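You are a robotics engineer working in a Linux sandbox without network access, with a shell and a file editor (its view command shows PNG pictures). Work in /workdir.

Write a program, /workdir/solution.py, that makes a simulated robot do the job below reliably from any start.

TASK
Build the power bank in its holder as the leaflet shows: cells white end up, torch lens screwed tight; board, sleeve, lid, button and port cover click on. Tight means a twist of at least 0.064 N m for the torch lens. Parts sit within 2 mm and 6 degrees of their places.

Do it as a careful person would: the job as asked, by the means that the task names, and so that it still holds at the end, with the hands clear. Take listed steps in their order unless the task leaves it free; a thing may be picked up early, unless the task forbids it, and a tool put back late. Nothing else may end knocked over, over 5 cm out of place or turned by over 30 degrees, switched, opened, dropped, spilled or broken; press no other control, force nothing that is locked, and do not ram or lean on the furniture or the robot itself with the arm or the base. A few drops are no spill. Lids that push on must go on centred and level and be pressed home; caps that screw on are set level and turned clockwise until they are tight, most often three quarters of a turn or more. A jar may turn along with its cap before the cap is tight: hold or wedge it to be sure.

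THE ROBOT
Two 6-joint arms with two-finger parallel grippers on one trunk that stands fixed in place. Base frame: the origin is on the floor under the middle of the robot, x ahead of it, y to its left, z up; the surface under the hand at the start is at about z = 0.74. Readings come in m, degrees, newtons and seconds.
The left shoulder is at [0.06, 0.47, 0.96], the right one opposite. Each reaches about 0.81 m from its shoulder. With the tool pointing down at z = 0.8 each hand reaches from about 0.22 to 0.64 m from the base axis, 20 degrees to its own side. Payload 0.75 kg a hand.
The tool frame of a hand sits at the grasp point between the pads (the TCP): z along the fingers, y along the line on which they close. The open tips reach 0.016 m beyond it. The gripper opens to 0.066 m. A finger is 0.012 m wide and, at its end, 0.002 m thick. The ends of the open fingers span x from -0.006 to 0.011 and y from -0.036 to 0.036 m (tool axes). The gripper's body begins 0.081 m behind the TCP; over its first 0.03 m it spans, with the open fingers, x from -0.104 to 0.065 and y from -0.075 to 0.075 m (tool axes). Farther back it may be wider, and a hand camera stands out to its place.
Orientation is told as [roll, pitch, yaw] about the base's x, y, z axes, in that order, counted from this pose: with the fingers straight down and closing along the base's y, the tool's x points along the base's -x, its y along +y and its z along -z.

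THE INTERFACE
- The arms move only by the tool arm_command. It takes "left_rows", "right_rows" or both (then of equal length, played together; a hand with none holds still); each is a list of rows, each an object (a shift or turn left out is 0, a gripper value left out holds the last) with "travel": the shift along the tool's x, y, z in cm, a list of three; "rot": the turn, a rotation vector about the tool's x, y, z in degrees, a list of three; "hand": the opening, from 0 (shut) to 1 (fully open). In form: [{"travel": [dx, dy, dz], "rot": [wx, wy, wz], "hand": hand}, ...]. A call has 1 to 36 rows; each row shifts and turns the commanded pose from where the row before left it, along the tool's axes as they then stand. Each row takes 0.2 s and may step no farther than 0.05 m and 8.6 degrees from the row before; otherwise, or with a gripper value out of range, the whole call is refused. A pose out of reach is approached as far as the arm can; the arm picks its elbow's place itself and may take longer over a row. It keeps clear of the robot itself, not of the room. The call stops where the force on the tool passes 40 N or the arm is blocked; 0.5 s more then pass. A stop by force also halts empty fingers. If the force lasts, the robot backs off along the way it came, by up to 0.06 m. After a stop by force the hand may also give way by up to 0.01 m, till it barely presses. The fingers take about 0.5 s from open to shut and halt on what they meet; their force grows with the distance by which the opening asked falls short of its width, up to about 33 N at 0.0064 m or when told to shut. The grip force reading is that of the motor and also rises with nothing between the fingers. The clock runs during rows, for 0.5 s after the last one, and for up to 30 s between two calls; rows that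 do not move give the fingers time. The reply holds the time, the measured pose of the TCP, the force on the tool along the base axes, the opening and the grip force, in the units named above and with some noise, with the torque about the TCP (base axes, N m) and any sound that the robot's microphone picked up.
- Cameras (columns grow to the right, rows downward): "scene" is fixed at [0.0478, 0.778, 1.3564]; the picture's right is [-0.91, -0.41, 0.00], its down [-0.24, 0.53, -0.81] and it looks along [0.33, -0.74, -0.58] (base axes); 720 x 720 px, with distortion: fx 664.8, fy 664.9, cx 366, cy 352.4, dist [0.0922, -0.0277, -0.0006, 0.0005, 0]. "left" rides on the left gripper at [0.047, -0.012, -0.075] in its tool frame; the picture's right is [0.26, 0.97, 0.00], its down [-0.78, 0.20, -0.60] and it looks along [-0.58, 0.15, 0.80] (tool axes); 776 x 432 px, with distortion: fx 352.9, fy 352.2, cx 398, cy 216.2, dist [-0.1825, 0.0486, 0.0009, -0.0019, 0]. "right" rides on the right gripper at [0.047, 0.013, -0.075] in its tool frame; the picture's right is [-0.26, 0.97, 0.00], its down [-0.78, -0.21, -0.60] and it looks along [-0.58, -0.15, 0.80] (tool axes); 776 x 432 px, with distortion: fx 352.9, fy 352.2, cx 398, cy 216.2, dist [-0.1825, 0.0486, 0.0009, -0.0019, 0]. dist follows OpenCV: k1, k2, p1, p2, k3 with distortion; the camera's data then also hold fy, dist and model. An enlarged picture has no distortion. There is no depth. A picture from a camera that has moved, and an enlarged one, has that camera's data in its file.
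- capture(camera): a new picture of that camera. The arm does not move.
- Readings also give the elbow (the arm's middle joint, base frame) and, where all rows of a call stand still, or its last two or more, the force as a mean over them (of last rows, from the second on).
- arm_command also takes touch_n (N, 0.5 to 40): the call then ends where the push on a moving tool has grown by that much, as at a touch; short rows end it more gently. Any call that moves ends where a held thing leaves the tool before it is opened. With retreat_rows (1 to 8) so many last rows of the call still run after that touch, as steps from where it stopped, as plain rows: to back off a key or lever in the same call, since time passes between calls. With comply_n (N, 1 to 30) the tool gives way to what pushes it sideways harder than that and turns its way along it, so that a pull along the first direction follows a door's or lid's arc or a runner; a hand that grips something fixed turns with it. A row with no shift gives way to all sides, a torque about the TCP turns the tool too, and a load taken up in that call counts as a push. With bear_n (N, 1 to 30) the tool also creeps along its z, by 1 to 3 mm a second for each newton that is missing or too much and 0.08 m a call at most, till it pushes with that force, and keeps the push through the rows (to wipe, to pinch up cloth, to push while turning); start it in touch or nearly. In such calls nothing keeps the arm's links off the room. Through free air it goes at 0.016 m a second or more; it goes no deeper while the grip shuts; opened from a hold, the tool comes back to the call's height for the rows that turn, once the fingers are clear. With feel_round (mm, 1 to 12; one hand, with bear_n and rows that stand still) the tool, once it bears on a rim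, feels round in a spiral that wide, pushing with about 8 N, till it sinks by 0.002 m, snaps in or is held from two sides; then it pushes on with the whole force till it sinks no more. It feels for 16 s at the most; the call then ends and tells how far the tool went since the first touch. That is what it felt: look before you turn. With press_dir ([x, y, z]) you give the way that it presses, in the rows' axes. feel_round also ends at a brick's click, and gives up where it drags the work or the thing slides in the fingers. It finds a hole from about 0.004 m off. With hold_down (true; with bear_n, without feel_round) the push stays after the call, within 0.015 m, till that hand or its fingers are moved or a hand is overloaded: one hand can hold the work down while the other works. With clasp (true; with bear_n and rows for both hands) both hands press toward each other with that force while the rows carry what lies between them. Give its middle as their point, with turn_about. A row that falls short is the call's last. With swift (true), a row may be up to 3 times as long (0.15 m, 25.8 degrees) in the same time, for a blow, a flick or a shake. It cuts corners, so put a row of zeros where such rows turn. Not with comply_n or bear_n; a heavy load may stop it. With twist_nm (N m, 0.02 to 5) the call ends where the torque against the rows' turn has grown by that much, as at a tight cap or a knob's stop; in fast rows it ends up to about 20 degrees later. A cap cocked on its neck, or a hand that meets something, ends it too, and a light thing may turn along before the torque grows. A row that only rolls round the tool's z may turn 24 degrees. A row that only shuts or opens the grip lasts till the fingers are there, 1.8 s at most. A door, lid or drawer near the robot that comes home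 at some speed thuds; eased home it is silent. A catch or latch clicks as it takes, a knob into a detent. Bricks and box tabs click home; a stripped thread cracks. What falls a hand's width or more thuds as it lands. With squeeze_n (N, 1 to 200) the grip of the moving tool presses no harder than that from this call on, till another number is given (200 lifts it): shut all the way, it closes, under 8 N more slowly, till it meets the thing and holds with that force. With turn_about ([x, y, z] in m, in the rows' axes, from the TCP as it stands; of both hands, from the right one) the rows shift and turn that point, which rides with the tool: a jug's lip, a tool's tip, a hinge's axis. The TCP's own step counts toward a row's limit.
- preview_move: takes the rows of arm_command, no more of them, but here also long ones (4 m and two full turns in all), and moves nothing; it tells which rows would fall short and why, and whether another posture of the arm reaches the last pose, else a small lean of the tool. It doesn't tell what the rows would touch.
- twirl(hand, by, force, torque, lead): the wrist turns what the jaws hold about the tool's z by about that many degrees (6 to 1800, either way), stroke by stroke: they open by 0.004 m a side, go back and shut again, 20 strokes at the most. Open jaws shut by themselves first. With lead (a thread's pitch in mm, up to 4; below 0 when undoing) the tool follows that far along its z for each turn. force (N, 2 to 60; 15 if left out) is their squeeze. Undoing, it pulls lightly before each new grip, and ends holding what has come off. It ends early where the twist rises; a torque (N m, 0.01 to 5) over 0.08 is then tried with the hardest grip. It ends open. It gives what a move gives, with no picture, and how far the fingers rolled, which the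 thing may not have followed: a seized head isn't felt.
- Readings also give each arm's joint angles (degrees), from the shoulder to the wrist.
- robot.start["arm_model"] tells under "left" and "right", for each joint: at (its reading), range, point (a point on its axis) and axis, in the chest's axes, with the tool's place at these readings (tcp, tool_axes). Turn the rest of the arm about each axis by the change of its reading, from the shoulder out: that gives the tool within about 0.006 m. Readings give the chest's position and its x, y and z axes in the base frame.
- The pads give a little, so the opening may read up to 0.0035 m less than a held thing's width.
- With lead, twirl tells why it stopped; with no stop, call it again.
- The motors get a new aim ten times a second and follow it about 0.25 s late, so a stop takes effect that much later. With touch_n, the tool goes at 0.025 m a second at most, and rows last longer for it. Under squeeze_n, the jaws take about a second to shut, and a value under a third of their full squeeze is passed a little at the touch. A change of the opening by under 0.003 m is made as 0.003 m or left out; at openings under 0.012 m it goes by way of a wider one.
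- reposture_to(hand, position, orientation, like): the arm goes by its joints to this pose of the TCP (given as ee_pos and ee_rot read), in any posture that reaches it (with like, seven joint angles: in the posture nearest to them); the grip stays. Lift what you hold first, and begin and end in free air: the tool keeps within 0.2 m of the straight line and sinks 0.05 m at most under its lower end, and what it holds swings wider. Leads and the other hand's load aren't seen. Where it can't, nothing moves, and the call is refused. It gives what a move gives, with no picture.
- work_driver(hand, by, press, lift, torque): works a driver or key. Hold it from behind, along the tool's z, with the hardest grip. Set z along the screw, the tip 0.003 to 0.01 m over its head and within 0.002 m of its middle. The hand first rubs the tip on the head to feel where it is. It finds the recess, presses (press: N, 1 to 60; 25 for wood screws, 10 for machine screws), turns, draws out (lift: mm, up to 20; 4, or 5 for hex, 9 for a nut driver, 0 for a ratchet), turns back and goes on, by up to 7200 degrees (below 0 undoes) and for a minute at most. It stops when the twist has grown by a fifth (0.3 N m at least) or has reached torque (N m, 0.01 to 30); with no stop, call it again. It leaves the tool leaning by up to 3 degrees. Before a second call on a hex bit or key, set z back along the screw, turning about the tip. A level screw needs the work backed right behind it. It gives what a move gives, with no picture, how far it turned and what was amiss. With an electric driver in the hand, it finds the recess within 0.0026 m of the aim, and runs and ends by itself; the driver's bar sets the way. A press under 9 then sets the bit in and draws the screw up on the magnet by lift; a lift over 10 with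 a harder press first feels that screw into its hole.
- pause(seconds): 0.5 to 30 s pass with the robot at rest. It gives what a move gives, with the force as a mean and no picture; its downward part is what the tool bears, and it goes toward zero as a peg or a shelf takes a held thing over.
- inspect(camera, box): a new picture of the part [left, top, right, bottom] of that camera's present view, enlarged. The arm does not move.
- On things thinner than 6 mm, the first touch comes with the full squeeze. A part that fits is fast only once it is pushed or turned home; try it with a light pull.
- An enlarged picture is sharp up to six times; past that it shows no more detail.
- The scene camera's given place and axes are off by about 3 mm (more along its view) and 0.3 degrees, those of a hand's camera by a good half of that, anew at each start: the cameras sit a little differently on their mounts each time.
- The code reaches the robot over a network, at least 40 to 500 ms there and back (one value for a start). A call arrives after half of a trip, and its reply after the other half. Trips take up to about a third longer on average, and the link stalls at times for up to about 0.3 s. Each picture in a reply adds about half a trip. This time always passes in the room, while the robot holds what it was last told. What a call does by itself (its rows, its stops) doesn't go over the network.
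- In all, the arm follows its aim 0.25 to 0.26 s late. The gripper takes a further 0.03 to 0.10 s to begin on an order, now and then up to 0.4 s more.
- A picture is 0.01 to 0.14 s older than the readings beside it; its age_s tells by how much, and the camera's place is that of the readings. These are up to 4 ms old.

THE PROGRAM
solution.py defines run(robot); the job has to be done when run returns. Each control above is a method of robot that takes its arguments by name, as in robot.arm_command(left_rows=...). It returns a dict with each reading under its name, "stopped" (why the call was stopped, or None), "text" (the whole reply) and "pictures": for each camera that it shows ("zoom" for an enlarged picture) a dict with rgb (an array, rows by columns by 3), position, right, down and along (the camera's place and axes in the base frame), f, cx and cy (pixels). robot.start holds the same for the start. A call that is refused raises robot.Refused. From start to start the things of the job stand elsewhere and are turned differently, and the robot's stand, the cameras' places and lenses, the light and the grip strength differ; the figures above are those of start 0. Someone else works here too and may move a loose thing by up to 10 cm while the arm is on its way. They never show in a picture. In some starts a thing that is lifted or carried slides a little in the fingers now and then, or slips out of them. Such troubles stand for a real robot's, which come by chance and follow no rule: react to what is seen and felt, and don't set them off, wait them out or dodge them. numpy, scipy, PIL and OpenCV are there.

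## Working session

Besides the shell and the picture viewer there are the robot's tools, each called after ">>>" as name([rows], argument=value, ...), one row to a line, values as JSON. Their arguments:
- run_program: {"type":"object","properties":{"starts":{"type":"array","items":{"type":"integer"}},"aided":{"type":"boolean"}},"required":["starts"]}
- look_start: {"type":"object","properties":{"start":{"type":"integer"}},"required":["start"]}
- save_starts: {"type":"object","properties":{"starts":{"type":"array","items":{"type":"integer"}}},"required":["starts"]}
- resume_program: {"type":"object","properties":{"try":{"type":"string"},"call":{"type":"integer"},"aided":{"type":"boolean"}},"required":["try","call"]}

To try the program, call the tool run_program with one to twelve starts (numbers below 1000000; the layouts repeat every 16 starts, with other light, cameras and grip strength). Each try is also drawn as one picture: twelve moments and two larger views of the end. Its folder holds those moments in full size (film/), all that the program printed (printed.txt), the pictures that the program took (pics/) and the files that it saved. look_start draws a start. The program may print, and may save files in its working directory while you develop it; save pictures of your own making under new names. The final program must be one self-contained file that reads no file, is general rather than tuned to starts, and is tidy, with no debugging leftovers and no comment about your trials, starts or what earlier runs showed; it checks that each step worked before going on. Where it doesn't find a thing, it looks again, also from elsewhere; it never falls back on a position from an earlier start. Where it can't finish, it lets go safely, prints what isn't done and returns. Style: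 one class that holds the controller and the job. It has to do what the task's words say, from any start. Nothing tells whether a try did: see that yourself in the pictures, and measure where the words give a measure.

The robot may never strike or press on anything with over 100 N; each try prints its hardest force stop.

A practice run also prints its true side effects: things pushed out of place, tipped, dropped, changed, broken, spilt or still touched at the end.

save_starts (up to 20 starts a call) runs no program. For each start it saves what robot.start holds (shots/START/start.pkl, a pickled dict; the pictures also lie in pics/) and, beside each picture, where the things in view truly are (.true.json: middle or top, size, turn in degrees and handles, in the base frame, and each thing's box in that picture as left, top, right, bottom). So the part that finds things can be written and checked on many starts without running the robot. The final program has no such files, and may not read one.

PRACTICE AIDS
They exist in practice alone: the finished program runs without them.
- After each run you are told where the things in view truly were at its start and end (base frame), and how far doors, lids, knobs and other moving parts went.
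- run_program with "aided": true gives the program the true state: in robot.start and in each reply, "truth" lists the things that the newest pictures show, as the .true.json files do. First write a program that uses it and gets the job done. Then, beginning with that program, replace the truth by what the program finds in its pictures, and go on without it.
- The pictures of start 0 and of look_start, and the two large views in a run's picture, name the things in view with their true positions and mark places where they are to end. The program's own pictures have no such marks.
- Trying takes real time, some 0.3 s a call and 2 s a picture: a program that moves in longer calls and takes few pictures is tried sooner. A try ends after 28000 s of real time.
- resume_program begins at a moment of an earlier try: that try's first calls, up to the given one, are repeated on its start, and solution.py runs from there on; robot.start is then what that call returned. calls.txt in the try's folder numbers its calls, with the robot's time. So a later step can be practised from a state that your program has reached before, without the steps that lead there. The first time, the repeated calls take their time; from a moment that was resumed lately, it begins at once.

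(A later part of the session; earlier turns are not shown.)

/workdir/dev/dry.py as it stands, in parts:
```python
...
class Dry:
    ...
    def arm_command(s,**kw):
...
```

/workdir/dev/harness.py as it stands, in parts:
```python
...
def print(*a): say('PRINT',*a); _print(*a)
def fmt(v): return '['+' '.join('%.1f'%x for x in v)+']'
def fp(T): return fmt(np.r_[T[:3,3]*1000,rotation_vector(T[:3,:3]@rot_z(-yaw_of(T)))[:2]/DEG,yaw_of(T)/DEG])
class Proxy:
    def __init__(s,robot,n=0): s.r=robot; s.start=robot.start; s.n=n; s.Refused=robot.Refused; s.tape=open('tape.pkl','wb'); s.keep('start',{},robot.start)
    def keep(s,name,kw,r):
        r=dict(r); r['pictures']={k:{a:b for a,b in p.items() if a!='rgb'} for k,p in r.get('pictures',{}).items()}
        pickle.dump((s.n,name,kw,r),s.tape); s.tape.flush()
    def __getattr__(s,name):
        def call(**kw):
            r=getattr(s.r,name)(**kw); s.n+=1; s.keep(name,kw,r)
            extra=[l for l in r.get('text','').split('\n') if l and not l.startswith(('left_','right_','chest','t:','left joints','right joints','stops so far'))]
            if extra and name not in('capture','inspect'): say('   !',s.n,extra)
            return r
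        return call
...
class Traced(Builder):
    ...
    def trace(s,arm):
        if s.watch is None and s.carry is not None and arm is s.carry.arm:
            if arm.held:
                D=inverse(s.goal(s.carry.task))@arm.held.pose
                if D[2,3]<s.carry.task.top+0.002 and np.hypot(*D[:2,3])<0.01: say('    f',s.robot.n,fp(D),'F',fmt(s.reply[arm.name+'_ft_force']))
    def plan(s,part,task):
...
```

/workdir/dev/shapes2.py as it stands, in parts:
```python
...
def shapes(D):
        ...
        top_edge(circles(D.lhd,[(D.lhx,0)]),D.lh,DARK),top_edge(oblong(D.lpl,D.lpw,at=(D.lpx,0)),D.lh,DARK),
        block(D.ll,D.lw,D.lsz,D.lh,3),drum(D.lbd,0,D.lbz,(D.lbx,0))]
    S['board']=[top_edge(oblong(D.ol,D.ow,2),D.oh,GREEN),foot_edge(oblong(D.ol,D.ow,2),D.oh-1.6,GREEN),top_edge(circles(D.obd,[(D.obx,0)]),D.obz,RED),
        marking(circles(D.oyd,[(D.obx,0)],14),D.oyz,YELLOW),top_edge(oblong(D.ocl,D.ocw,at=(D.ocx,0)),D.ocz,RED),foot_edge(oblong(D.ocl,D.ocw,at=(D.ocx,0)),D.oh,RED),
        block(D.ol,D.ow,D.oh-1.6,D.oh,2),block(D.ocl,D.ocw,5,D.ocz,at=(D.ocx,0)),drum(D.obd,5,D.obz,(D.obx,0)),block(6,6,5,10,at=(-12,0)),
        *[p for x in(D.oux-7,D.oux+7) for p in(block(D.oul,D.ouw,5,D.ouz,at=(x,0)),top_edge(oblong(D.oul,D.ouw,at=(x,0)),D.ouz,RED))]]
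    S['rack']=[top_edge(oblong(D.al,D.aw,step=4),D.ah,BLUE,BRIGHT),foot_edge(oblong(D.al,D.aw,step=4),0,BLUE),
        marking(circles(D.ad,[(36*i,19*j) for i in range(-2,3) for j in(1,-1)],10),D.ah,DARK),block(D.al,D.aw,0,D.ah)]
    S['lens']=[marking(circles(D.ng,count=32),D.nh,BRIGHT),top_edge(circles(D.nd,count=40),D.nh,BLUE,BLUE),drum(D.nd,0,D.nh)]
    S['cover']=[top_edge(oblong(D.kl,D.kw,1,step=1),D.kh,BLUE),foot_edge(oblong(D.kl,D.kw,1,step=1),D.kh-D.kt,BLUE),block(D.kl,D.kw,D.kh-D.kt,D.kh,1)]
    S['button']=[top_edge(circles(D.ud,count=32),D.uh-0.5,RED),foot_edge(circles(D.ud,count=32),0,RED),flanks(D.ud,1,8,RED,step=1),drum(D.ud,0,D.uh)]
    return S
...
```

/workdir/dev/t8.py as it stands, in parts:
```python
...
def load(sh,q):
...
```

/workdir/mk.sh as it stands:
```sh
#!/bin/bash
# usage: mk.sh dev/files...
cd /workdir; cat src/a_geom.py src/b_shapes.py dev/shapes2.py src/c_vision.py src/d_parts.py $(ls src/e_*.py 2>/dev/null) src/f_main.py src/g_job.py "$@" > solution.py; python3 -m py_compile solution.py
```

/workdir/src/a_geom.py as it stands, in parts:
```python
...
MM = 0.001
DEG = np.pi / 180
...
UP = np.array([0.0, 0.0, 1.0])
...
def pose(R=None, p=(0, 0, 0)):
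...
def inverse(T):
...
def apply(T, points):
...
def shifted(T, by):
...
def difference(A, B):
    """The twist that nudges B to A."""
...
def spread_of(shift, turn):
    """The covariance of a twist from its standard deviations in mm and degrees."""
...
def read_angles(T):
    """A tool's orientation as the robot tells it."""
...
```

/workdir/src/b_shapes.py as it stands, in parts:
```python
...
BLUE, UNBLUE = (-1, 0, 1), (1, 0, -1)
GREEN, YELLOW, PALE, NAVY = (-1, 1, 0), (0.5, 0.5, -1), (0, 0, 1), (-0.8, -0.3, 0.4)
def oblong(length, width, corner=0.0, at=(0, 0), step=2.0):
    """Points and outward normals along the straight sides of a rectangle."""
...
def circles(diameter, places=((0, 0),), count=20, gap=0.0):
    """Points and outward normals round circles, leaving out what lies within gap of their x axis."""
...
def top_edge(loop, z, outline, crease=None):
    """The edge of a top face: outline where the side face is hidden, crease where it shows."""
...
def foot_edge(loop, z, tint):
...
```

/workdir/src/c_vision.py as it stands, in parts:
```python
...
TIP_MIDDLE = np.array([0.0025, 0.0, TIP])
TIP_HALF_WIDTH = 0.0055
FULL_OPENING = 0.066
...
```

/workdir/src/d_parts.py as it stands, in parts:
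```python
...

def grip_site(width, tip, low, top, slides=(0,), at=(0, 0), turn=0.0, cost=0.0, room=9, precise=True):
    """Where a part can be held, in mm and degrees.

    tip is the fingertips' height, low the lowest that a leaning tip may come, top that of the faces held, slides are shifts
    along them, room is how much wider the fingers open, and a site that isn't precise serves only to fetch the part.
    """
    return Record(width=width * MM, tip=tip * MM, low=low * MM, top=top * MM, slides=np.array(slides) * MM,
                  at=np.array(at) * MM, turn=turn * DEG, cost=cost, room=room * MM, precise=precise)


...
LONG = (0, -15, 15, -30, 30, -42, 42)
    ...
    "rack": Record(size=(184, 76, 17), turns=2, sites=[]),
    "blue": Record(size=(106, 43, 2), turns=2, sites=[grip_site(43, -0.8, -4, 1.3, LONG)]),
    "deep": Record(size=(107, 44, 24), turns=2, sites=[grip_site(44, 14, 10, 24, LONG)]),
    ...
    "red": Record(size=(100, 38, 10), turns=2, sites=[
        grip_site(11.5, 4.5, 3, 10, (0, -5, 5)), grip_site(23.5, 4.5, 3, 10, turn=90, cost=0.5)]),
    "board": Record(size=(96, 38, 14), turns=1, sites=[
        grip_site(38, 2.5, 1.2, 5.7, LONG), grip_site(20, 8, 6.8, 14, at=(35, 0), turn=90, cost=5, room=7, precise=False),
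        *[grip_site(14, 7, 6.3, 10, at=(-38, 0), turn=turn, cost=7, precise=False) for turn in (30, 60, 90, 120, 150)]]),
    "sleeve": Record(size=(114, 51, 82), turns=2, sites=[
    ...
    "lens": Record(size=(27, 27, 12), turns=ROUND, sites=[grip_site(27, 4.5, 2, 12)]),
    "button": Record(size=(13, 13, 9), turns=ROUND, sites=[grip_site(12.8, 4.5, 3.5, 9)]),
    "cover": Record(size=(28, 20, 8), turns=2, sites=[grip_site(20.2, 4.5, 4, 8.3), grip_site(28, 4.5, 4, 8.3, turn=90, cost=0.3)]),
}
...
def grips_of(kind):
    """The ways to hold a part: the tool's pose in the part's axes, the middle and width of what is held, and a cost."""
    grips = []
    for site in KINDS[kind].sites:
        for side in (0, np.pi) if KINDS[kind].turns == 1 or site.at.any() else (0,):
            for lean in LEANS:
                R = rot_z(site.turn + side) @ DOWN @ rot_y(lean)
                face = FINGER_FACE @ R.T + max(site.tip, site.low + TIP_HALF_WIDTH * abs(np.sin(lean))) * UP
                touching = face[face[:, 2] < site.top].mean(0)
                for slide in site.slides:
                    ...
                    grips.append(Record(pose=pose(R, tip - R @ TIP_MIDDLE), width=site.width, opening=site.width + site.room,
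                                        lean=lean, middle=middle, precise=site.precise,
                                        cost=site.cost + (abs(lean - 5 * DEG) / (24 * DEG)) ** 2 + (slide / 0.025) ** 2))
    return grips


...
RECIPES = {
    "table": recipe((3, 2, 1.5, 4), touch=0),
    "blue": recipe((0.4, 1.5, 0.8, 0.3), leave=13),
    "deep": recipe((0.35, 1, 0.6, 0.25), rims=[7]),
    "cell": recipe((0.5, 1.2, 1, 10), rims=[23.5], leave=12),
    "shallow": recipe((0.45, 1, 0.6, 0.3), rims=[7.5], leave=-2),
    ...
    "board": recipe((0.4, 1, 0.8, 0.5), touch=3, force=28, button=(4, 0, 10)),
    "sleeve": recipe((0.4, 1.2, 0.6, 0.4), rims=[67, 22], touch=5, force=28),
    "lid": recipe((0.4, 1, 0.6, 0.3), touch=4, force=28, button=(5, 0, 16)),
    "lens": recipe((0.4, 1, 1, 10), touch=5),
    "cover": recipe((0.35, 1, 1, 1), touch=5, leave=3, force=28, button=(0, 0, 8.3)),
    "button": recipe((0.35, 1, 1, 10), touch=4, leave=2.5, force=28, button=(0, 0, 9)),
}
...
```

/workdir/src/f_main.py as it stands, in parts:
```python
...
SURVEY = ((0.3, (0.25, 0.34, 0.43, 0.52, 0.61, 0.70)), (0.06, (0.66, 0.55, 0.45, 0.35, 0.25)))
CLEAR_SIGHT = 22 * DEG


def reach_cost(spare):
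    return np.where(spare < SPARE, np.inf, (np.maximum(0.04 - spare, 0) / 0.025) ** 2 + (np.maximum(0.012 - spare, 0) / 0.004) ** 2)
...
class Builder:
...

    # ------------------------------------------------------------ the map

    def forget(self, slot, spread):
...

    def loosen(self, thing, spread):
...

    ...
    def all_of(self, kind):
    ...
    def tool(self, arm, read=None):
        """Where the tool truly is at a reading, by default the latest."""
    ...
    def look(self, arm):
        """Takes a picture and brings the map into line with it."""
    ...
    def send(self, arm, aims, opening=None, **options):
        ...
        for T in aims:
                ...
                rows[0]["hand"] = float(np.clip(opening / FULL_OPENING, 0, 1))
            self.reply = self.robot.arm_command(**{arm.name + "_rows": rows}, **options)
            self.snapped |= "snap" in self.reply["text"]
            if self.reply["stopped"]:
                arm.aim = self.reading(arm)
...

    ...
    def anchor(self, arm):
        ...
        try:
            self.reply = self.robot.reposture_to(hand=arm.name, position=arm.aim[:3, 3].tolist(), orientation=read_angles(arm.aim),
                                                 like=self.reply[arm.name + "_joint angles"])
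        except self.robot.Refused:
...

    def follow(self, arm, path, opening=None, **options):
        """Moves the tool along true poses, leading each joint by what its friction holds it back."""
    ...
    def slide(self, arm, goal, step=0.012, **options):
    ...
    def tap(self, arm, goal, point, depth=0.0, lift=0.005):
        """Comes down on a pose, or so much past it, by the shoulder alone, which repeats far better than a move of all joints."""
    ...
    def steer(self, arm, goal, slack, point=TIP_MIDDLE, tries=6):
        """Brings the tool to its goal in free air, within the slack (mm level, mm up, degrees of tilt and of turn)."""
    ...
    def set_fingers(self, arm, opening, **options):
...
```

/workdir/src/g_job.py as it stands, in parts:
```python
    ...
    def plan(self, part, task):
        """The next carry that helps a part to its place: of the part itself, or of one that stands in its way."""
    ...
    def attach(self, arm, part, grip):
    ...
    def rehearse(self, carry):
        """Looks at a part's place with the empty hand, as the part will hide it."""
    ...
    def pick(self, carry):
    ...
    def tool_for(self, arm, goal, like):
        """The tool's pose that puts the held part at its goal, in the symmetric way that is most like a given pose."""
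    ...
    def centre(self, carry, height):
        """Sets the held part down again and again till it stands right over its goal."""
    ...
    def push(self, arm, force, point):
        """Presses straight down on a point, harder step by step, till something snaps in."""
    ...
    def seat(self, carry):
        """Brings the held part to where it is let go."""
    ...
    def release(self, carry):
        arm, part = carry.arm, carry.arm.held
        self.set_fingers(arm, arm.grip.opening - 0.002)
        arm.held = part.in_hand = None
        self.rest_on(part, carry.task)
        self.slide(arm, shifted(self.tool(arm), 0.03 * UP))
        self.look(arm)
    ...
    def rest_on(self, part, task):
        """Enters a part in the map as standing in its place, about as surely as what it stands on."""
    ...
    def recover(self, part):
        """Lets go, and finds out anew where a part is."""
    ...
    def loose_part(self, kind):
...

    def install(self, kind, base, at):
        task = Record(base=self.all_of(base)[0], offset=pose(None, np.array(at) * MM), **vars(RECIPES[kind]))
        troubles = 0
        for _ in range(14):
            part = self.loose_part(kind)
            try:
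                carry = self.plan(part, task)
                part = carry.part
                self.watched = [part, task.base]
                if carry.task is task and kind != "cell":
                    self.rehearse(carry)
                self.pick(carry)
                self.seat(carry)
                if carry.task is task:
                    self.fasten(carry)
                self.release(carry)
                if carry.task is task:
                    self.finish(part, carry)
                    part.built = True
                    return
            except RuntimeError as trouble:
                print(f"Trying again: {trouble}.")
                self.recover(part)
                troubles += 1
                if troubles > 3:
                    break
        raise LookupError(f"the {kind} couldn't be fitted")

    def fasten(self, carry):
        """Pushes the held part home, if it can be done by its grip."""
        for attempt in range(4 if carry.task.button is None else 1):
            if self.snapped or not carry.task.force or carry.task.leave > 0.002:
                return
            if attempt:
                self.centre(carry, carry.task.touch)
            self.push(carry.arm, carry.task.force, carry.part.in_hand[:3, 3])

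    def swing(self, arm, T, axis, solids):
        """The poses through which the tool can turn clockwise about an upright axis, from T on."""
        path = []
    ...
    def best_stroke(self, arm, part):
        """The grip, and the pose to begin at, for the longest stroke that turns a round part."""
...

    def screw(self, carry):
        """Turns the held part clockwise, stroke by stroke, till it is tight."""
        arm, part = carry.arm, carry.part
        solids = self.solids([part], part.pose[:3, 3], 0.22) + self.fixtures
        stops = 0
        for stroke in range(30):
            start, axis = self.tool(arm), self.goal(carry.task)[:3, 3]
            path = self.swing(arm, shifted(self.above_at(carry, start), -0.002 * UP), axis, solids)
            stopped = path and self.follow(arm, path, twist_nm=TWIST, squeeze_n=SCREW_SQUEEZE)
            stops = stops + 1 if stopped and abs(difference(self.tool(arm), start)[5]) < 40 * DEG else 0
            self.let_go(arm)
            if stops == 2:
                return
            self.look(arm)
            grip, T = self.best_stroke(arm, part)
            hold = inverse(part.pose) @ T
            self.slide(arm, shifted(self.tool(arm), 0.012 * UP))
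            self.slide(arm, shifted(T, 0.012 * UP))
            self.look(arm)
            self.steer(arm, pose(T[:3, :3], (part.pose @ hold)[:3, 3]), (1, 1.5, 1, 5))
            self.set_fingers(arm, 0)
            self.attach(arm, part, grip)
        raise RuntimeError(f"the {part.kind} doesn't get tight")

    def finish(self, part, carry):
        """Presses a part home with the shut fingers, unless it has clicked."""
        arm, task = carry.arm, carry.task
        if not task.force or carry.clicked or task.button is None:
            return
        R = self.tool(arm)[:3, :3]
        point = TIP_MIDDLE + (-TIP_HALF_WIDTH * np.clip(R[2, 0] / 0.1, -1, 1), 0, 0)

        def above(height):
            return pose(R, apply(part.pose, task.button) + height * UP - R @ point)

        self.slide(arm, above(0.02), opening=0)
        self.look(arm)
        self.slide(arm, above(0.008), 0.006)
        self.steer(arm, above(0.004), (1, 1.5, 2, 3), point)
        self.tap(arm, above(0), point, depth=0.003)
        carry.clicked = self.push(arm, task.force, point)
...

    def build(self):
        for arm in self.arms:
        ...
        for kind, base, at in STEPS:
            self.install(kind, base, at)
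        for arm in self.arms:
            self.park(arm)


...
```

```bash
cd /workdir; sed -n 270,347p runs/021_start18/log.txt | cut -c1-330; python3 - <<'E'
import pickle
f=open('runs/021_start18/tape.pkl','rb')
while True:
    try: n,name,kw,r=pickle.load(f)
    except EOFError: break
    if name=='twirl': print(n,kw); print(r['text'])
E
```

```text
    f 498 [0.0 -1.4 -4.4 -0.6 -1.6 0.9] F [-1.0 1.2 0.0] M [-0.04 -0.04 -0.02]
499 723s look l red?:42/0.17/0 shallow?:61/0.38/13 board:132/0.86/7 hand[-0.1 -0.6 -3.5 0.3 -1.4 0.2]
    f 500 [-0.7 -2.0 -0.1 -0.2 -0.0 0.8] F [-0.9 1.2 -0.7] M [-0.06 -0.09  0.02]
502 726s look l holder?:54/0.30/5 board:179/0.94/0 
502 726s REL board [-0.1 0.2 -0.8 0.4 -0.2 0.5] sd [0.0 0.1 0.2 0.2 0.4 0.1]
504 728s look l board:82/0.89/1 
506 730s steer 1 [-0.7 -0.8 1.4 0.3 0.4 -0.0]
515 741s look l board:193/0.88/1 
515 741s FIN board False [-0.3 0.1 -0.6 0.2 -0.0 0.4]
515 741s PLAN sleeve [551.0 -276.6 739.5 0.1 -0.2 92.2] right direct cost 3.4 lean 40 at [15.0 0.0 75.2] cpu 0.4
520 759s look r sleeve:465/0.73/2 
522 761s look r sleeve:392/0.73/2 
524 763s steer 2 [1.2 -0.7 0.9 -0.8 -0.2 0.1]
525 764s attach sleeve width 50.7 26.8
527 766s look r sleeve:322/0.67/1 hand[1.6 0.6 0.5 -0.3 -0.1 0.0]
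529 773s look r sleeve:322/0.61/0 shallow:128/0.85/16 hand[1.6 0.7 0.4 -0.4 -0.0 0.0]
531 775s look r sleeve:322/0.66/1 hand[1.6 0.7 0.4 -0.2 -0.0 0.0]
541 785s steer 10 [0.9 -0.1 0.6 -0.7 0.4 0.2]
    f 542 [-0.1 -0.9 66.0 -0.0 0.1 180.0] F [-3.4 -4.0 -1.2] M [ 0.01 -0.03 -0.03]
    f 543 [-5.2 0.1 37.1 0.2 1.0 -179.9] F [1.2 2.3 1.9] M [ 0.17 -0.08  0.11]
544 788s look r sleeve?:304/0.32/7 shallow?:60/0.15/0 board?:159/0.20/0 hand[1.6 0.7 0.4 -0.2 -0.0 0.0]
554 799s steer 10 [0.1 0.2 0.4 -0.4 0.3 0.1]
    f 555 [1.0 -0.8 22.5 0.1 0.1 179.9] F [-2.5 -3.0 0.3] M [ 0.09 -0.02  0.04]
    f 556 [-3.7 2.5 16.4 0.7 1.3 -179.8] F [-5.7 -10.9 12.1] M [-0.09  0.26  0.55]
    f 557 [-1.6 3.1 10.3 0.2 0.9 -179.8] F [0.5 -2.3 4.3] M [0.04 0.09 0.29]
    f 558 [4.2 3.3 4.8 -0.3 0.2 179.9] F [0.5 -4.0 9.6] M [0.3  0.27 0.17]
    f 559 [6.1 3.0 3.1 -0.2 -0.1 180.0] F [3.5 3.6 19.3] M [ 0.21 -0.22 -0.03]
    f 560 [6.6 3.2 2.8 0.1 -0.3 -179.8] F [6.2 7.6 27.1] M [0.31 0.   0.1 ]
563 812s look r sleeve?:227/0.53/7 shallow?:48/0.04/0 hand[1.4 0.8 0.4 -0.2 -0.0 0.0]
    f 564 [9.4 0.4 -0.9 0.4 -1.3 -179.1] F [-1.0 0.1 -0.2] M [ 0.06 -0.05 -0.09]
566 815s look r holder?:28/0.29/1 sleeve:290/0.66/15 shallow?:75/0.16/0 
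566 815s REL sleeve [3.5 -0.6 2.2 -0.1 2.9 1.9] sd [0.7 0.5 0.3 0.5 0.5 0.1]
566 815s FIN sleeve False [3.5 -0.6 2.2 -0.1 2.9 1.9]
566 815s PLAN lid [428.1 -321.4 737.2 -0.7 0.1 78.3] right direct cost 2.9 lean 32 at [15.0 0.0 12.1] cpu 0.4
569 826s look r lid:235/1.00/2 
571 827s look r lid:204/1.00/1 
573 829s look r lid:153/1.00/1 
576 832s steer 3 [-0.1 -0.5 -0.6 -0.2 -0.3 0.2]
577 833s attach lid width 50.7 27.4
579 835s look r lid:115/1.00/1 hand[0.8 -0.6 0.1 0.1 0.2 0.3]
582 846s look r lid:115/1.00/0 hand[0.8 -0.6 0.1 0.1 0.2 0.3]
584 847s look r lid:115/1.00/0 hand[0.8 -0.6 0.1 0.0 0.2 0.3]
594 857s steer 10 [1.8 -1.0 1.1 0.0 -0.5 -0.5]
    f 595 [-0.1 0.5 2.0 0.2 0.2 -0.3] F [3.4 3.9 2.6] M [-0.21  0.12  0.01]
    f 596 [-0.8 1.9 2.1 0.1 0.2 -0.5] F [2.6 4.3 0.8] M [-0.13  0.1   0.  ]
    f 597 [-0.2 0.9 0.8 -0.1 -0.2 -1.0] F [-0.8 -1.2 11.9] M [0.2  0.29 0.03]
   ! 598 ['heard: snap']
    f 598 [1.1 0.3 -0.4 -0.3 -0.6 -1.2] F [3.8 5.0 20.2] M [0.07 0.42 0.11]
    f 599 [1.4 0.5 -1.2 0.0 -1.0 -1.2] F [1.7 3.7 25.6] M [0.43 0.26 0.11]
    f 600 [1.9 0.8 -3.2 1.3 -1.7 -0.7] F [7.0 11.1 31.9] M [0.29 0.22 0.26]
    f 601 [1.5 0.4 -2.1 1.5 -1.7 -0.9] F [-1.2 -1.4 -1.4] M [-0.01 -0.01 -0.05]
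602 867s look r lid:115/0.99/14 hand[0.9 -0.9 -1.6 2.0 -0.7 0.4]
    f 603 [0.8 1.0 0.3 -0.4 -0.6 -1.2] F [3.0 2.2 0.0] M [-0.03  0.02  0.01]
605 870s look r lid:195/0.99/5 
605 870s REL lid [-1.7 -1.8 -1.9 -4.1 -1.4 -3.1] sd [0.1 0.0 0.2 0.2 0.4 0.0]
607 872s look r lid:120/1.00/1 
614 879s steer 6 [-0.7 -0.5 -3.0 -0.6 -0.3 -0.4]
   ! 619 ['heard: snap']
623 890s look r lid:229/1.00/8 
623 890s FIN lid False [-4.7 0.1 -5.9 0.0 0.1 1.1]
623 890s PLAN lens [354.0 339.4 740.0 -0.2 0.3 -0.2] left direct cost 0.3 lean 0 at [0.0 0.0 8.0] cpu 0.8
627 906s look l lens:72/0.99/0 
629 908s look l lens:72/0.99/1 
631 910s look l lens:72/0.99/1 
632 911s steer 1 [0.4 0.3 0.4 -0.2 -0.2 0.0]
633 912s attach lens width 26.3 27.2
635 914s look l lens:57/0.84/0 hand[-0.0 -0.4 -0.1 -0.6 -0.6 0.0]
637 919s look l holder?:35/0.14/2 sleeve?:140/0.24/15 lens:57/0.74/0 cover?:70/0.36/3 hand[0.0 -0.5 -0.1 -0.4 -0.3 0.0]
    f 638 [-1.0 1.4 9.0 -0.1 0.0 73.2] F [3.4 -3.6 -0.3] M [0.08 0.02 0.03]
639 921s look l holder?:35/0.20/2 sleeve?:157/0.55/30 lid?:68/0.18/13 lens:57/0.65/0 cover?:69/0.36/2 hand[-0.1 -0.4 -0.1 -1.0 -1.1 0.0]
641 923s steer 2 [0.1 -0.1 0.2 0.3 0.4 3.2]
    f 642 [0.8 2.5 5.6 0.6 -0.1 73.2] F [-4.1 5.0 7.9] M [-0.05  0.    0.03]
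643 925s look l holder?:37/0.22/2 sleeve?:124/0.26/17 lens:57/0.65/0 cover?:54/0.20/5 hand[-0.1 -0.4 0.1 -1.1 -1.3 0.0]
   ! 644 ['fingers rolled: 691.0', 'strokes: 7', 'stopped: the twist at the wrist rose to the torque asked for']
    f 645 [0.6 3.8 -4.7 0.4 0.0 80.6] F [3.2 -3.6 0.3] M [0.08 0.08 0.02]
647 994s look l holder?:34/0.53/13 sleeve?:157/0.22/7 lid:134/0.57/20 lens?:68/0.10/13 cover?:96/0.47/1 
649 996s look l holder?:48/0.35/13 sleeve?:134/0.19/8 lid?:155/0.54/3 lens?:72/0.10/12 
PRINT Trying again: the lens isn't where it should be.
644 {'hand': 'left', 'by': 900, 'force': 10, 'torque': 0.08, 'lead': 2}
t: 991.3
left_ee_pos: [0.4319, 0.138, 0.8607]
left_ee_rot: [5.7, -2.1, -43.1]
left_ft_force: [1.6, -0.1, 1.0]
left_mean force: [1.02, -0.04, 1.22]
left_torque: [0.06, 0.08, -0.02]
left_width: 0.0622
left_gripper_force: 0.1
left_joint angles: [44.0, 33.5, 0.0, 79.6, -6.3, 65.1, 3.6]
left_elbow: [0.2148, 0.32, 1.1769]
right_ee_pos: [0.323, -0.4027, 0.9965]
right_ee_rot: [2.4, -2.0, 31.0]
right_ft_force: [0.0, 0.9, -0.6]
right_mean force: [0.47, 0.0, 0.07]
right_torque: [0.0, 0.05, 0.0]
right_width: 0.0661
right_gripper_force: 0.1
right_joint angles: [12.2, -15.8, 0.0, 119.1, 3.0, 75.6, -19.7]
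right_elbow: [0.036, -0.4751, 1.2651]
chest position: [-0.0002, 0.0, 0.9599]
chest axes: [[1.0, 0.0, 0.0], [0.0, 1.0, 0.0], [0.0, 0.0, 1.0]]
fingers rolled: 691.0
strokes: 7
stopped: the twist at the wrist rose to the torque asked for
```

View /workdir/runs/021_start18/film.png

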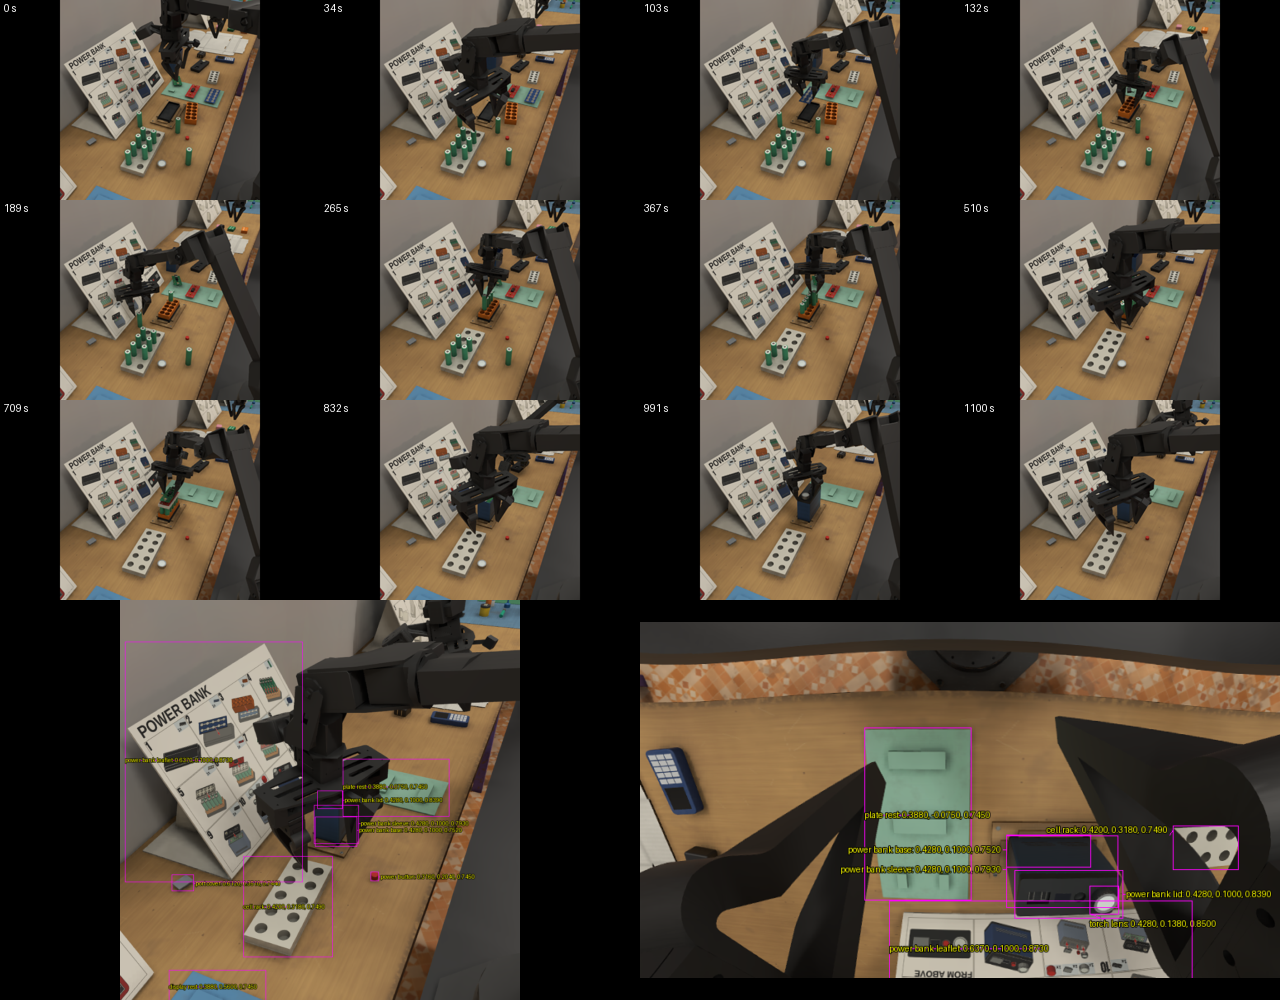

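```bash
cd /workdir; python3 - <<'E'
import re
def sub(path, a, b, n=1):
    s=open(path).read(); assert s.count(a)>=1, (path,a); open(path,'w').write(s.replace(a,b) if n==0 else s.replace(a,b,n))
d='src/d_parts.py'
sub(d,"cost=0.0, room=9, precise=True):","cost=0.0, room=9, precise=True, leeway=2):")
sub(d,"along them, room is how much wider the fingers open, and a site that isn't precise serves only to fetch the part.",
 "along them, room is how much wider the fingers open, leeway is how far off they may be in height, and a site that isn't\n    precise serves only to fetch the part.")
sub(d,"room=room * MM, precise=precise)","room=room * MM, precise=precise, leeway=leeway)")
sub(d,"grip_site(43, -0.8, -4, 1.3, LONG)","grip_site(43, -0.8, -4, 1.3, LONG, leeway=0.8)")
sub(d,"grip_site(11.5, 4.5, 3, 10, (0, -5, 5)), grip_site(23.5, 4.5, 3, 10, turn=90, cost=0.5)","grip_site(11.5, 4.5, 3, 10, (0, -5, 5), leeway=1), grip_site(23.5, 4.5, 3, 10, turn=90, cost=0.5, leeway=1)")
sub(d,"grip_site(38, 2.5, 1.2, 5.7, LONG), grip_site(20, 8, 6.8, 14, at=(35, 0), turn=90, cost=5, room=7, precise=False),",
 "grip_site(38, 2.5, 1.2, 5.7, LONG, leeway=1), grip_site(20, 8, 6.8, 14, at=(35, 0), turn=90, cost=5, room=7, precise=False, leeway=1),")
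sub(d,"turn=turn, cost=7, precise=False)","turn=turn, cost=7, precise=False, leeway=1)")
sub(d,"grip_site(12.8, 4.5, 3.5, 9)","grip_site(12.8, 5, 4.2, 9, leeway=0.8)")
sub(d,"grip_site(20.2, 4.5, 4, 8.3), grip_site(28, 4.5, 4, 8.3, turn=90, cost=0.3)","grip_site(20.2, 5.2, 4.5, 8.3, leeway=0.8), grip_site(28, 5.2, 4.5, 8.3, turn=90, cost=0.3, leeway=0.8)")
sub(d,"lean=lean, middle=middle, precise=site.precise,","lean=lean, middle=middle, precise=site.precise, leeway=site.leeway,")
sub(d,'''touch=5, leave=3, force=28''','''touch=5, force=28''')
sub(d,'''touch=4, leave=2.5, force=28''','''touch=4, force=28''')
f='src/f_main.py'
sub(f,"CLEAR_SIGHT = 22 * DEG\n","CLEAR_SIGHT = 22 * DEG\nTWIST = 0.09\nSCREW_SQUEEZE = 8\n")
sub(f,'''    # ------------------------------------------------------------ the map
''','''    def call(self, control, **arguments):
        self.reply = getattr(self.robot, control)(**arguments)
        self.snapped |= "snap" in self.reply["text"]
        return self.reply

    # ------------------------------------------------------------ the map
''')
sub(f,'''            self.reply = self.robot.arm_command(**{arm.name + "_rows": rows}, **options)
            self.snapped |= "snap" in self.reply["text"]
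''','''            self.call("arm_command", **{arm.name + "_rows": rows}, **options)
''')
sub(f,'''self.reply = self.robot.reposture_to(hand=arm.name, position=arm.aim[:3, 3].tolist(), orientation=read_angles(arm.aim),
                                                 like=self.reply[arm.name + "_joint angles"])''','''self.call("reposture_to", hand=arm.name, position=arm.aim[:3, 3].tolist(), orientation=read_angles(arm.aim),
                      like=self.reply[arm.name + "_joint angles"])''')
g='src/g_job.py'
s=open(g).read()
a=s.index("    def install(self"); b=s.index("    def swing(self")
s=s[:a]+'''    def install(self, kind, base, at):
        task = Record(base=self.all_of(base)[0], offset=pose(None, np.array(at) * MM), **vars(RECIPES[kind]))
        troubles = 0
        for _ in range(14):
            part = self.loose_part(kind)
            try:
                carry = self.plan(part, task)
                part = carry.part
                self.watched = [part, task.base]
                if carry.task is task and kind != "cell":
                    self.rehearse(carry)
                self.pick(carry)
                self.snapped = False
                self.seat(carry)
                if carry.task is task:
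                    self.screw(carry) if kind == "lens" else self.fasten(carry)
                self.release(carry)
                if carry.task is task:
                    self.finish(part, carry)
                    part.built = True
                    return
            except RuntimeError as trouble:
                print(f"Trying again: {trouble}.")
                self.recover(part)
                troubles += 1
                if troubles > 3:
                    break
        raise LookupError(f"the {kind} couldn't be fitted")

    def fasten(self, carry):
        """Pushes the held part home, if it can be done by its grip."""
        for attempt in range(4 if carry.task.button is None else 2):
            if self.snapped or not carry.task.force:
                return
            if attempt:
                self.centre(carry, carry.task.touch)
            self.push(carry.arm, carry.task.force, carry.part.in_hand[:3, 3])

'''+s[b:]
a=s.index("    def screw(self"); b=s.index("    def build(self")
s=s[:a]+'''    def screw(self, carry):
        """Turns the held part clockwise, stroke by stroke, till it is tight."""
        arm, part = carry.arm, carry.part
        solids = self.solids([part], part.pose[:3, 3], 0.22) + self.fixtures
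        stops = 0
        for _ in range(24):
            start, goal = self.tool(arm), self.goal(carry.task)
            path = self.swing(arm, self.tool_for(arm, shifted(goal, (self.height(carry) - 0.002) * UP), start), goal[:3, 3], solids)
            stopped = bool(path) and self.follow(arm, path, twist_nm=TWIST, squeeze_n=SCREW_SQUEEZE)
            stops = stops + 1 if stopped else 0
            if stops >= 2 and abs(difference(self.tool(arm), start)[5]) < 30 * DEG:
                return
            height = self.height(carry)
            self.set_fingers(arm, arm.grip.opening)
            arm.held = part.in_hand = None
            self.rest_on(part, carry.task)
            part.pose = shifted(part.pose, height * UP)
            grip, T = self.best_stroke(arm, part)
            hold = inverse(part.pose) @ T
            self.slide(arm, shifted(self.tool(arm), 0.012 * UP))
            self.slide(arm, shifted(T, 0.012 * UP))
            self.look(arm)
            self.steer(arm, pose(T[:3, :3], (part.pose @ hold)[:3, 3]), (1, 1.5, 1.3, 5))
            self.set_fingers(arm, 0)
            self.attach(arm, part, grip)
        raise RuntimeError(f"the {part.kind} doesn't get tight")

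    def finish(self, part, carry):
        """Presses a part home with the shut fingers, unless it has clicked."""
        arm, task = carry.arm, carry.task
        R = self.tool(arm)[:3, :3]
        point = TIP_MIDDLE + (-TIP_HALF_WIDTH * np.clip(R[2, 0] / 0.1, -1, 1), 0, 0)

        def above(height):
            return pose(R, apply(part.pose, task.button) + height * UP - R @ point)

        for _ in range(2):
            if self.snapped or not task.force or task.button is None:
                return
            self.slide(arm, above(0.02), opening=0)
            self.look(arm)
            self.slide(arm, above(0.008), 0.006)
            self.steer(arm, above(0.004), (1, 1.5, 2, 3), point)
            self.tap(arm, above(0), point, depth=0.003)
            self.push(arm, task.force, point)
            self.slide(arm, shifted(self.tool(arm), 0.035 * UP), opening=0)
            self.set_fingers(arm, FULL_OPENING)
            self.loosen(part, spread_of((0.5, 0.5, 2), (2, 2, 0.5)))
            self.look(arm)

'''+s[b:]
s=s.replace('''        self.set_fingers(arm, arm.grip.opening - 0.002)
        arm.held = part.in_hand = None
        self.rest_on(part, carry.task)
        self.slide''','''        self.set_fingers(arm, arm.grip.opening - 0.002, squeeze_n=200)
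        arm.held = part.in_hand = None
        self.rest_on(part, carry.task)
        self.slide''')
s=s.replace('''            self.install(kind, base, at)
''','''            self.install(kind, base, at)
            if kind == "sleeve":
                self.things = [thing for thing in self.things if not thing.built or thing.kind == "sleeve"]
''')
open(g,'w').write(s)
sub('dev/shapes2.py',"top_edge(circles(D.nd,count=40),D.nh,BLUE,BLUE)","top_edge(circles(D.nd,count=40),D.nh,PALE,PALE)")
sub('dev/shapes2.py',"top_edge(oblong(D.kl,D.kw,1,step=1),D.kh,BLUE),foot_edge(oblong(D.kl,D.kw,1,step=1),D.kh-D.kt,BLUE)","top_edge(oblong(D.kl,D.kw,1,step=1),D.kh,PALE),foot_edge(oblong(D.kl,D.kw,1,step=1),D.kh-D.kt,PALE)")
sub('dev/harness.py',"carry.clicked","s.snapped")
sub('dev/harness.py',"'F',fmt(s.reply[arm.name+'_ft_force']))","'F',fmt(s.reply[arm.name+'_ft_force']),*(['M',s.reply[arm.name+'_torque'],'w',s.reply[arm.name+'_width'],s.reply[arm.name+'_gripper_force']] if arm.held.kind=='lens' else []))")
E
cat dev/dry.py | head -60; cat dev/show.py | head -40
```

```text
# dry run of solution.py against an ideal robot whose looks always succeed, to catch slips of the pen
import sys,os,pickle,numpy as np
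sys.path.insert(0,'/workdir/dev'); import p1
W=p1.world(int(sys.argv[1]) if len(sys.argv)>1 else 0)
os.makedirs('/tmp/dry',exist_ok=True); os.chdir('/tmp/dry')
exec(compile(open('/workdir/solution.py').read(),'/workdir/solution.py','exec'))
from scipy.spatial.transform import Rotation as Ro
class Dry:
    Refused=ValueError
    def __init__(s):
        s.start=W.robot.start; s.T={h:read_pose(s.start,h) for h in HANDS}; s.M={h:inverse(s.T[h])@camera_pose(s.start['pictures'][h]) for h in HANDS}; s.r=dict(s.start); s.r['stopped']=None
    def arm_command(s,**kw):
        for h in HANDS:
            for row in kw.get(h+'_rows',[]):
                assert np.linalg.norm(row['travel'])<5 and np.linalg.norm(row['rot'])<8.6
                s.T[h]=s.T[h]@pose(rotation(np.array(row['rot'])*DEG),np.array(row['travel'])/100); s.r['t']+=0.2
                if 'hand' in row: s.r[h+'_width']=max(row['hand']*0.066,G[0]-0.0012)
            s.r[h+'_ee_pos']=s.T[h][:3,3].copy(); s.r[h+'_ee_rot']=Ro.from_matrix(s.T[h][:3,:3]@DOWN).as_euler('xyz',degrees=True)
        s.r['t']+=0.5; s.r['text']=''; return dict(s.r)
    def twirl(s,**kw): return dict(s.r)
    reposture_to=twirl
    def capture(s,camera):
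        C=s.T[camera]@s.M[camera]; p=dict(s.start['pictures'][camera]); p.update(position=C[:3,3],right=C[:3,0],down=C[:3,1],along=C[:3,2])
        return dict(pictures={camera:p})
G=[0]
looseness=lambda s,q:(np.zeros(6),np.full(6,1e-6))
_pick=Builder.pick
def pick(s,c): G[0]=c.grip.width; _pick(s,c)
Builder.pick=pick
def survey(s,*a):
    if not s.things:
        s.view_from(s.arms[0],(0.3,0.3,1.09),(0.4,0.3,0.74))
        for t in W.things: s.add_thing(t.kind,t.pose,np.eye(6)*1e-6)
        while s.missing('cell'): s.add_thing('cell',flat_pose(0.3,0.3+0.03*s.missing('cell'),TABLE),np.eye(6)*1e-6)
        s.fixtures=W.fixtures; s.bare=W.bare
Builder.survey=survey
Builder.match=lambda s,v,t,w=0: Record(good=True,count=50,whole=50,share=1,surprise=0,spread=np.eye(6)*1e-8)
def push(s,arm,f,p,_p=Builder.push):
    T=s.tool(arm); r=_p(s,arm,f,p); s.slide(arm,T); return r
Builder.push=push
run(Dry()); print(open('log.txt').read()[-1500:])
import sys; sys.path.insert(0,'/workdir/dev')
from core import *
import argparse
ap=argparse.ArgumentParser(); ap.add_argument('run'); ap.add_argument('n',nargs='*',type=int); ap.add_argument('-s',type=float,default=1); ap.add_argument('-c',type=int,nargs=4); ap.add_argument('-k',type=int,default=2); ap.add_argument('-p',action='store_true'); ap.add_argument('-o',default='a')
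a=ap.parse_args(); V=views_of(a.run)
if not a.n: print(list(V)); sys.exit()
ims=[]
for n in a.n:
    n=min(V,key=lambda m:abs(m-n)); v,th=open_view(V[n]); ims.append(overlay(v,[] if a.p else th,a.s,a.c,'%d %s'%(n,v.name)))
save(mont(ims,min(a.k,len(ims))),'/workdir/dev/v/%s.png'%a.o)
```

```bash
cd /workdir; python3 dev/show.py runs/021_start18 631 639 647 649 -s 1 -k 2
```

```text
(no output)
```

View /workdir/dev/v/a.png

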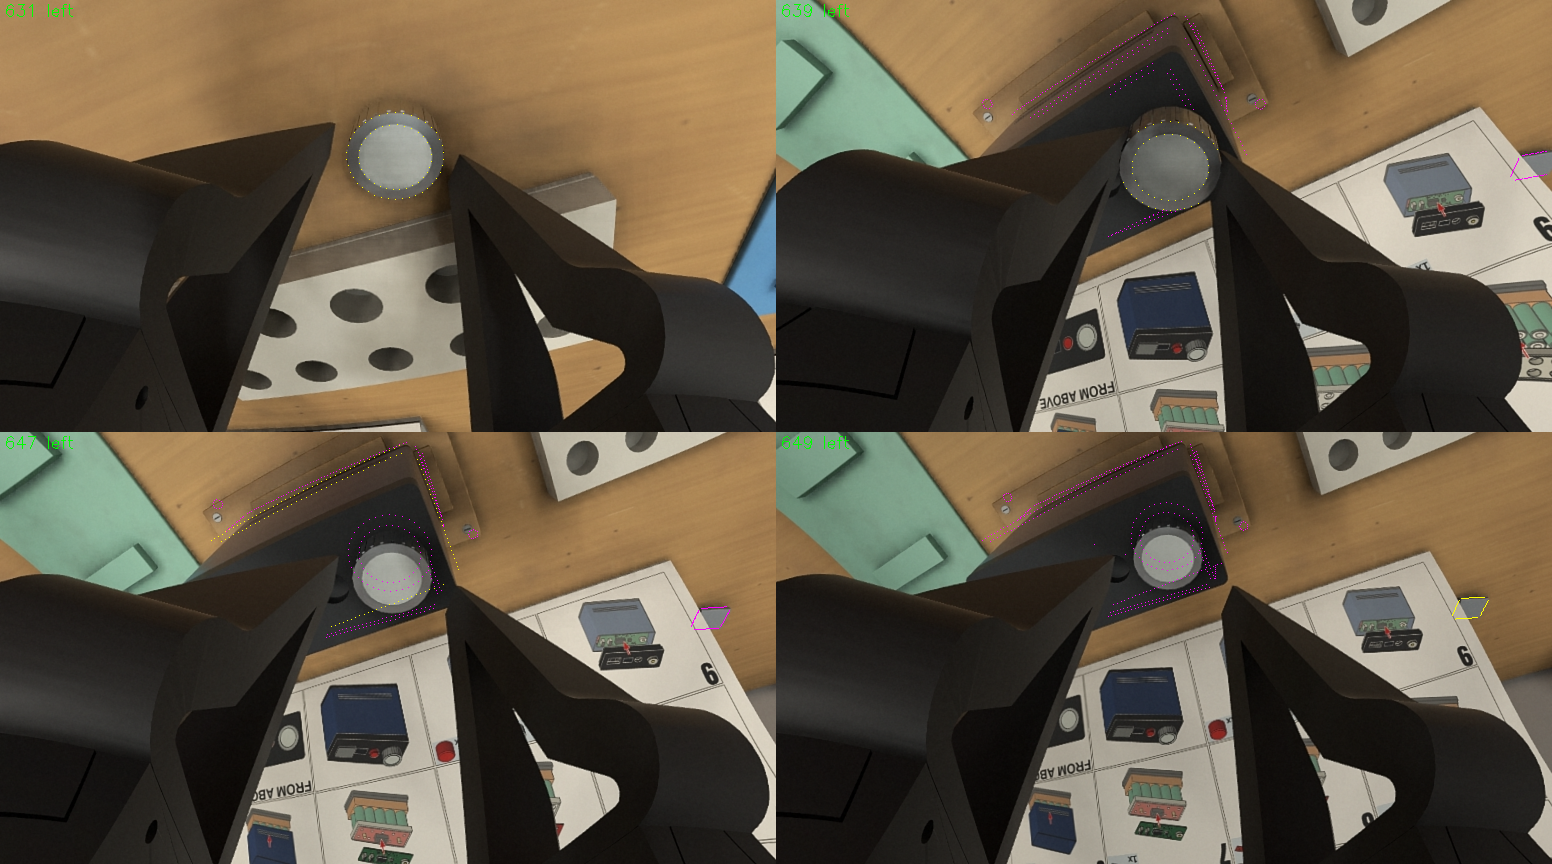

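```bash
cd /workdir; cat > dev/late.py <<'E'
STEPS=[s for s in STEPS if s[0] in('sleeve','lid','lens','cover','button')]
CAP[0]=760
E
python3 - <<'E'
s=open('/workdir/dev/harness.py').read()
s=s.replace("class Proxy:","CAP=[1e9]\nclass Proxy:")
s=s.replace("            r=getattr(s.r,name)(**kw); s.n+=1; s.keep(name,kw,r)\n","            r=getattr(s.r,name)(**kw); s.n+=1; s.keep(name,kw,r)\n            if r.get('t',0)>CAP[0]: raise TimeoutError('cap')\n")
open('/workdir/dev/harness.py','w').write(s)
s=open('/workdir/dev/dry.py').read()
s=s.replace("        s.r['t']+=0.5; s.r['text']=''; return dict(s.r)","        s.r['t']+=0.5; s.r['text']=''; s.r['stopped']='twist' if 'twist_nm' in kw and s.count()>4 else None; return dict(s.r)\n    c=0\n    def count(s): s.c+=1; return s.c")
s=s.replace("s.r['stopped']=None\n    def arm","s.r['stopped']=None; s.r['text']=''\n    def arm")
open('/workdir/dev/dry.py','w').write(s)
E
./mk.sh dev/harness.py dev/late.py && time python3 dev/dry.py 0; grep -c . /tmp/dry/log.txt; grep "PLAN\|PRINT" /tmp/dry/log.txt
```

```text
Trying again: the lens doesn't get tight.
FAILED at 330 450s
ine 1181, in search
    self.discover(views[-1:], kind)
    ~~~~~~~~~~~~~^^^^^^^^^^^^^^^^^^
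  File "/workdir/solution.py", line 1104, in discover
    sightings = [sighting for view in views for sighting in self.sightings(view, kind)]
                                                            ~~~~~~~~~~~~~~^^^^^^^^^^^^
  File "/workdir/solution.py", line 1083, in sightings
    for patch in patches(view, sign, {"cell": 12, "rack": 8}.get(kind, 3)):
                 ~~~~~~~^^^^^^^^^^^^^^^^^^^^^^^^^^^^^^^^^^^^^^^^^^^^^^^^^^
  File "/workdir/solution.py", line 817, in patches
    layers = [from_above(view, colour, height * MM) for colour, height, _, _ in sign.patches]
              ~~~~~~~~~~^^^^^^^^^^^^^^^^^^^^^^^^^^^
  File "/workdir/solution.py", line 794, in from_above
    return cv2.remap(colour_match(view, colour), pixels, None, cv2.INTER_LINEAR, borderMode=cv2.BORDER_CONSTANT, borderValue=0)
                     ~~~~~~~~~~~~^^^^^^^^^^^^^^
  File "/workdir/solution.py", line 779, in colour_match
    level = np.log(cv2.GaussianBlur(view.rgb.astype(np.float32), (0, 0), 0.7) + 8) - view.wood
            ~~~~~~~~~~~~~~~~~~~~~~~~~~~~~~~~~~~~~~~~~~~~~~~~~~~~~~~~~~~~~~~~~~~~~~~^~~~~~~~~~~
TypeError: unsupported operand type(s) for -: 'float' and 'NoneType'

left err [0.0 0.0 0.0 0.0 0.0 0.0] [0.0 0.0 0.0 0.0 0.0 0.0] [0.0 0.0 0.0 0.0 0.0 0.0] [0.0 0.0 0.0 0.0 0.0 0.0]
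right err [0.0 0.0 0.0 0.0 0.0 0.0] [0.0 0.0 0.0 0.0 0.0 0.0] [0.0 0.0 0.0 0.0 0.0 0.0] [0.0 0.0 0.0 0.0 0.0 0.0]

267
4 2s PLAN sleeve [536.0 -285.0 740.0 0.0 0.0 13.0] right relay [328.0 60.0 740.0 0.0 0.0 0.0] cost 8.2 lean 16 at [0.0 0.0 75.8] cpu 1.5
23 31s PLAN sleeve [328.0 60.0 740.0 0.0 0.0 0.0] left direct cost 0.3 lean 0 at [0.0 0.0 75.8] cpu 0.7
92 129s PLAN lid [450.0 -420.0 740.0 0.0 0.0 28.6] right direct cost 5.2 lean 40 at [30.0 0.0 12.2] cpu 0.3
160 239s PLAN lens [300.0 400.0 740.0 0.0 0.0 28.6] left direct cost 0.5 lean 0 at [0.0 0.0 8.0] cpu 0.5
PRINT Trying again: the lens doesn't get tight.
PRINT ine 1181, in search
real	0m12.479s
user	0m13.222s
sys	0m0.131s
```

```bash
cd /workdir; python3 - <<'E'
s=open('/workdir/dev/dry.py').read()
s=s.replace("    def arm_command(s,**kw):\n","    def arm_command(s,**kw):\n        if 'twist_nm' in kw and s.c>=4: kw={k:v[:1] if k.endswith('rows') else v for k,v in kw.items()}\n")
open('/workdir/dev/dry.py','w').write(s)
E
for l in 0 7; do python3 dev/dry.py $l | tail -5; grep "PLAN\|PRINT" /tmp/dry/log.txt; done
```

```text
TypeError: unsupported operand type(s) for -: 'float' and 'NoneType'

left err [0.0 0.0 0.0 0.0 0.0 0.0] [0.0 0.0 0.0 0.0 0.0 0.0] [0.0 0.0 0.0 0.0 0.0 0.0] [0.0 0.0 0.0 0.0 0.0 0.0]
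right err [0.0 0.0 0.0 0.0 0.0 0.0] [0.0 0.0 0.0 0.0 0.0 0.0] [0.0 0.0 0.0 0.0 0.0 0.0] [0.0 0.0 0.0 0.0 0.0 0.0]

4 2s PLAN sleeve [536.0 -285.0 740.0 0.0 0.0 13.0] right relay [328.0 60.0 740.0 0.0 0.0 0.0] cost 8.2 lean 16 at [0.0 0.0 75.8] cpu 1.5
23 31s PLAN sleeve [328.0 60.0 740.0 0.0 0.0 0.0] left direct cost 0.3 lean 0 at [0.0 0.0 75.8] cpu 0.7
92 129s PLAN lid [450.0 -420.0 740.0 0.0 0.0 28.6] right direct cost 5.2 lean 40 at [30.0 0.0 12.2] cpu 0.3
160 239s PLAN lens [300.0 400.0 740.0 0.0 0.0 28.6] left direct cost 0.5 lean 0 at [0.0 0.0 8.0] cpu 0.5
PRINT Trying again: the lens doesn't get tight.
PRINT ine 1181, in search
TypeError: unsupported operand type(s) for -: 'float' and 'NoneType'

left err [0.0 0.0 0.0 0.0 0.0 0.0] [0.0 0.0 0.0 0.0 0.0 0.0] [0.0 0.0 0.0 0.0 0.0 0.0] [0.0 0.0 0.0 0.0 0.0 0.0]
right err [0.0 0.0 0.0 0.0 0.0 0.0] [0.0 0.0 0.0 0.0 0.0 0.0] [0.0 0.0 0.0 0.0 0.0 0.0] [0.0 0.0 0.0 0.0 0.0 0.0]

4 4s PLAN sleeve [579.0 -298.0 740.0 0.0 0.0 176.0] right relay [444.0 -20.0 740.0 0.0 0.0 0.0] cost 14.8 lean -8 at [0.0 0.0 75.9] cpu 1.2
23 30s PLAN sleeve [444.0 -20.0 740.0 0.0 0.0 0.0] left direct cost 7.0 lean 48 at [30.0 0.0 74.7] cpu 0.3
95 149s PLAN lid [450.0 -420.0 740.0 0.0 0.0 28.6] right relay [444.0 -20.0 740.0 0.0 0.0 0.0] cost 15.3 lean -8 at [-15.0 0.0 12.4] cpu 1.7
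118 186s PLAN lid [444.0 -20.0 740.0 0.0 0.0 0.0] left direct cost 7.3 lean 40 at [-42.0 0.0 12.2] cpu 0.3
197 319s PLAN lens [300.0 400.0 740.0 0.0 0.0 28.6] left direct cost 3.8 lean 32 at [0.0 0.0 8.0] cpu 0.2
PRINT Trying again: the lens doesn't get tight.
PRINT ine 1181, in search
```

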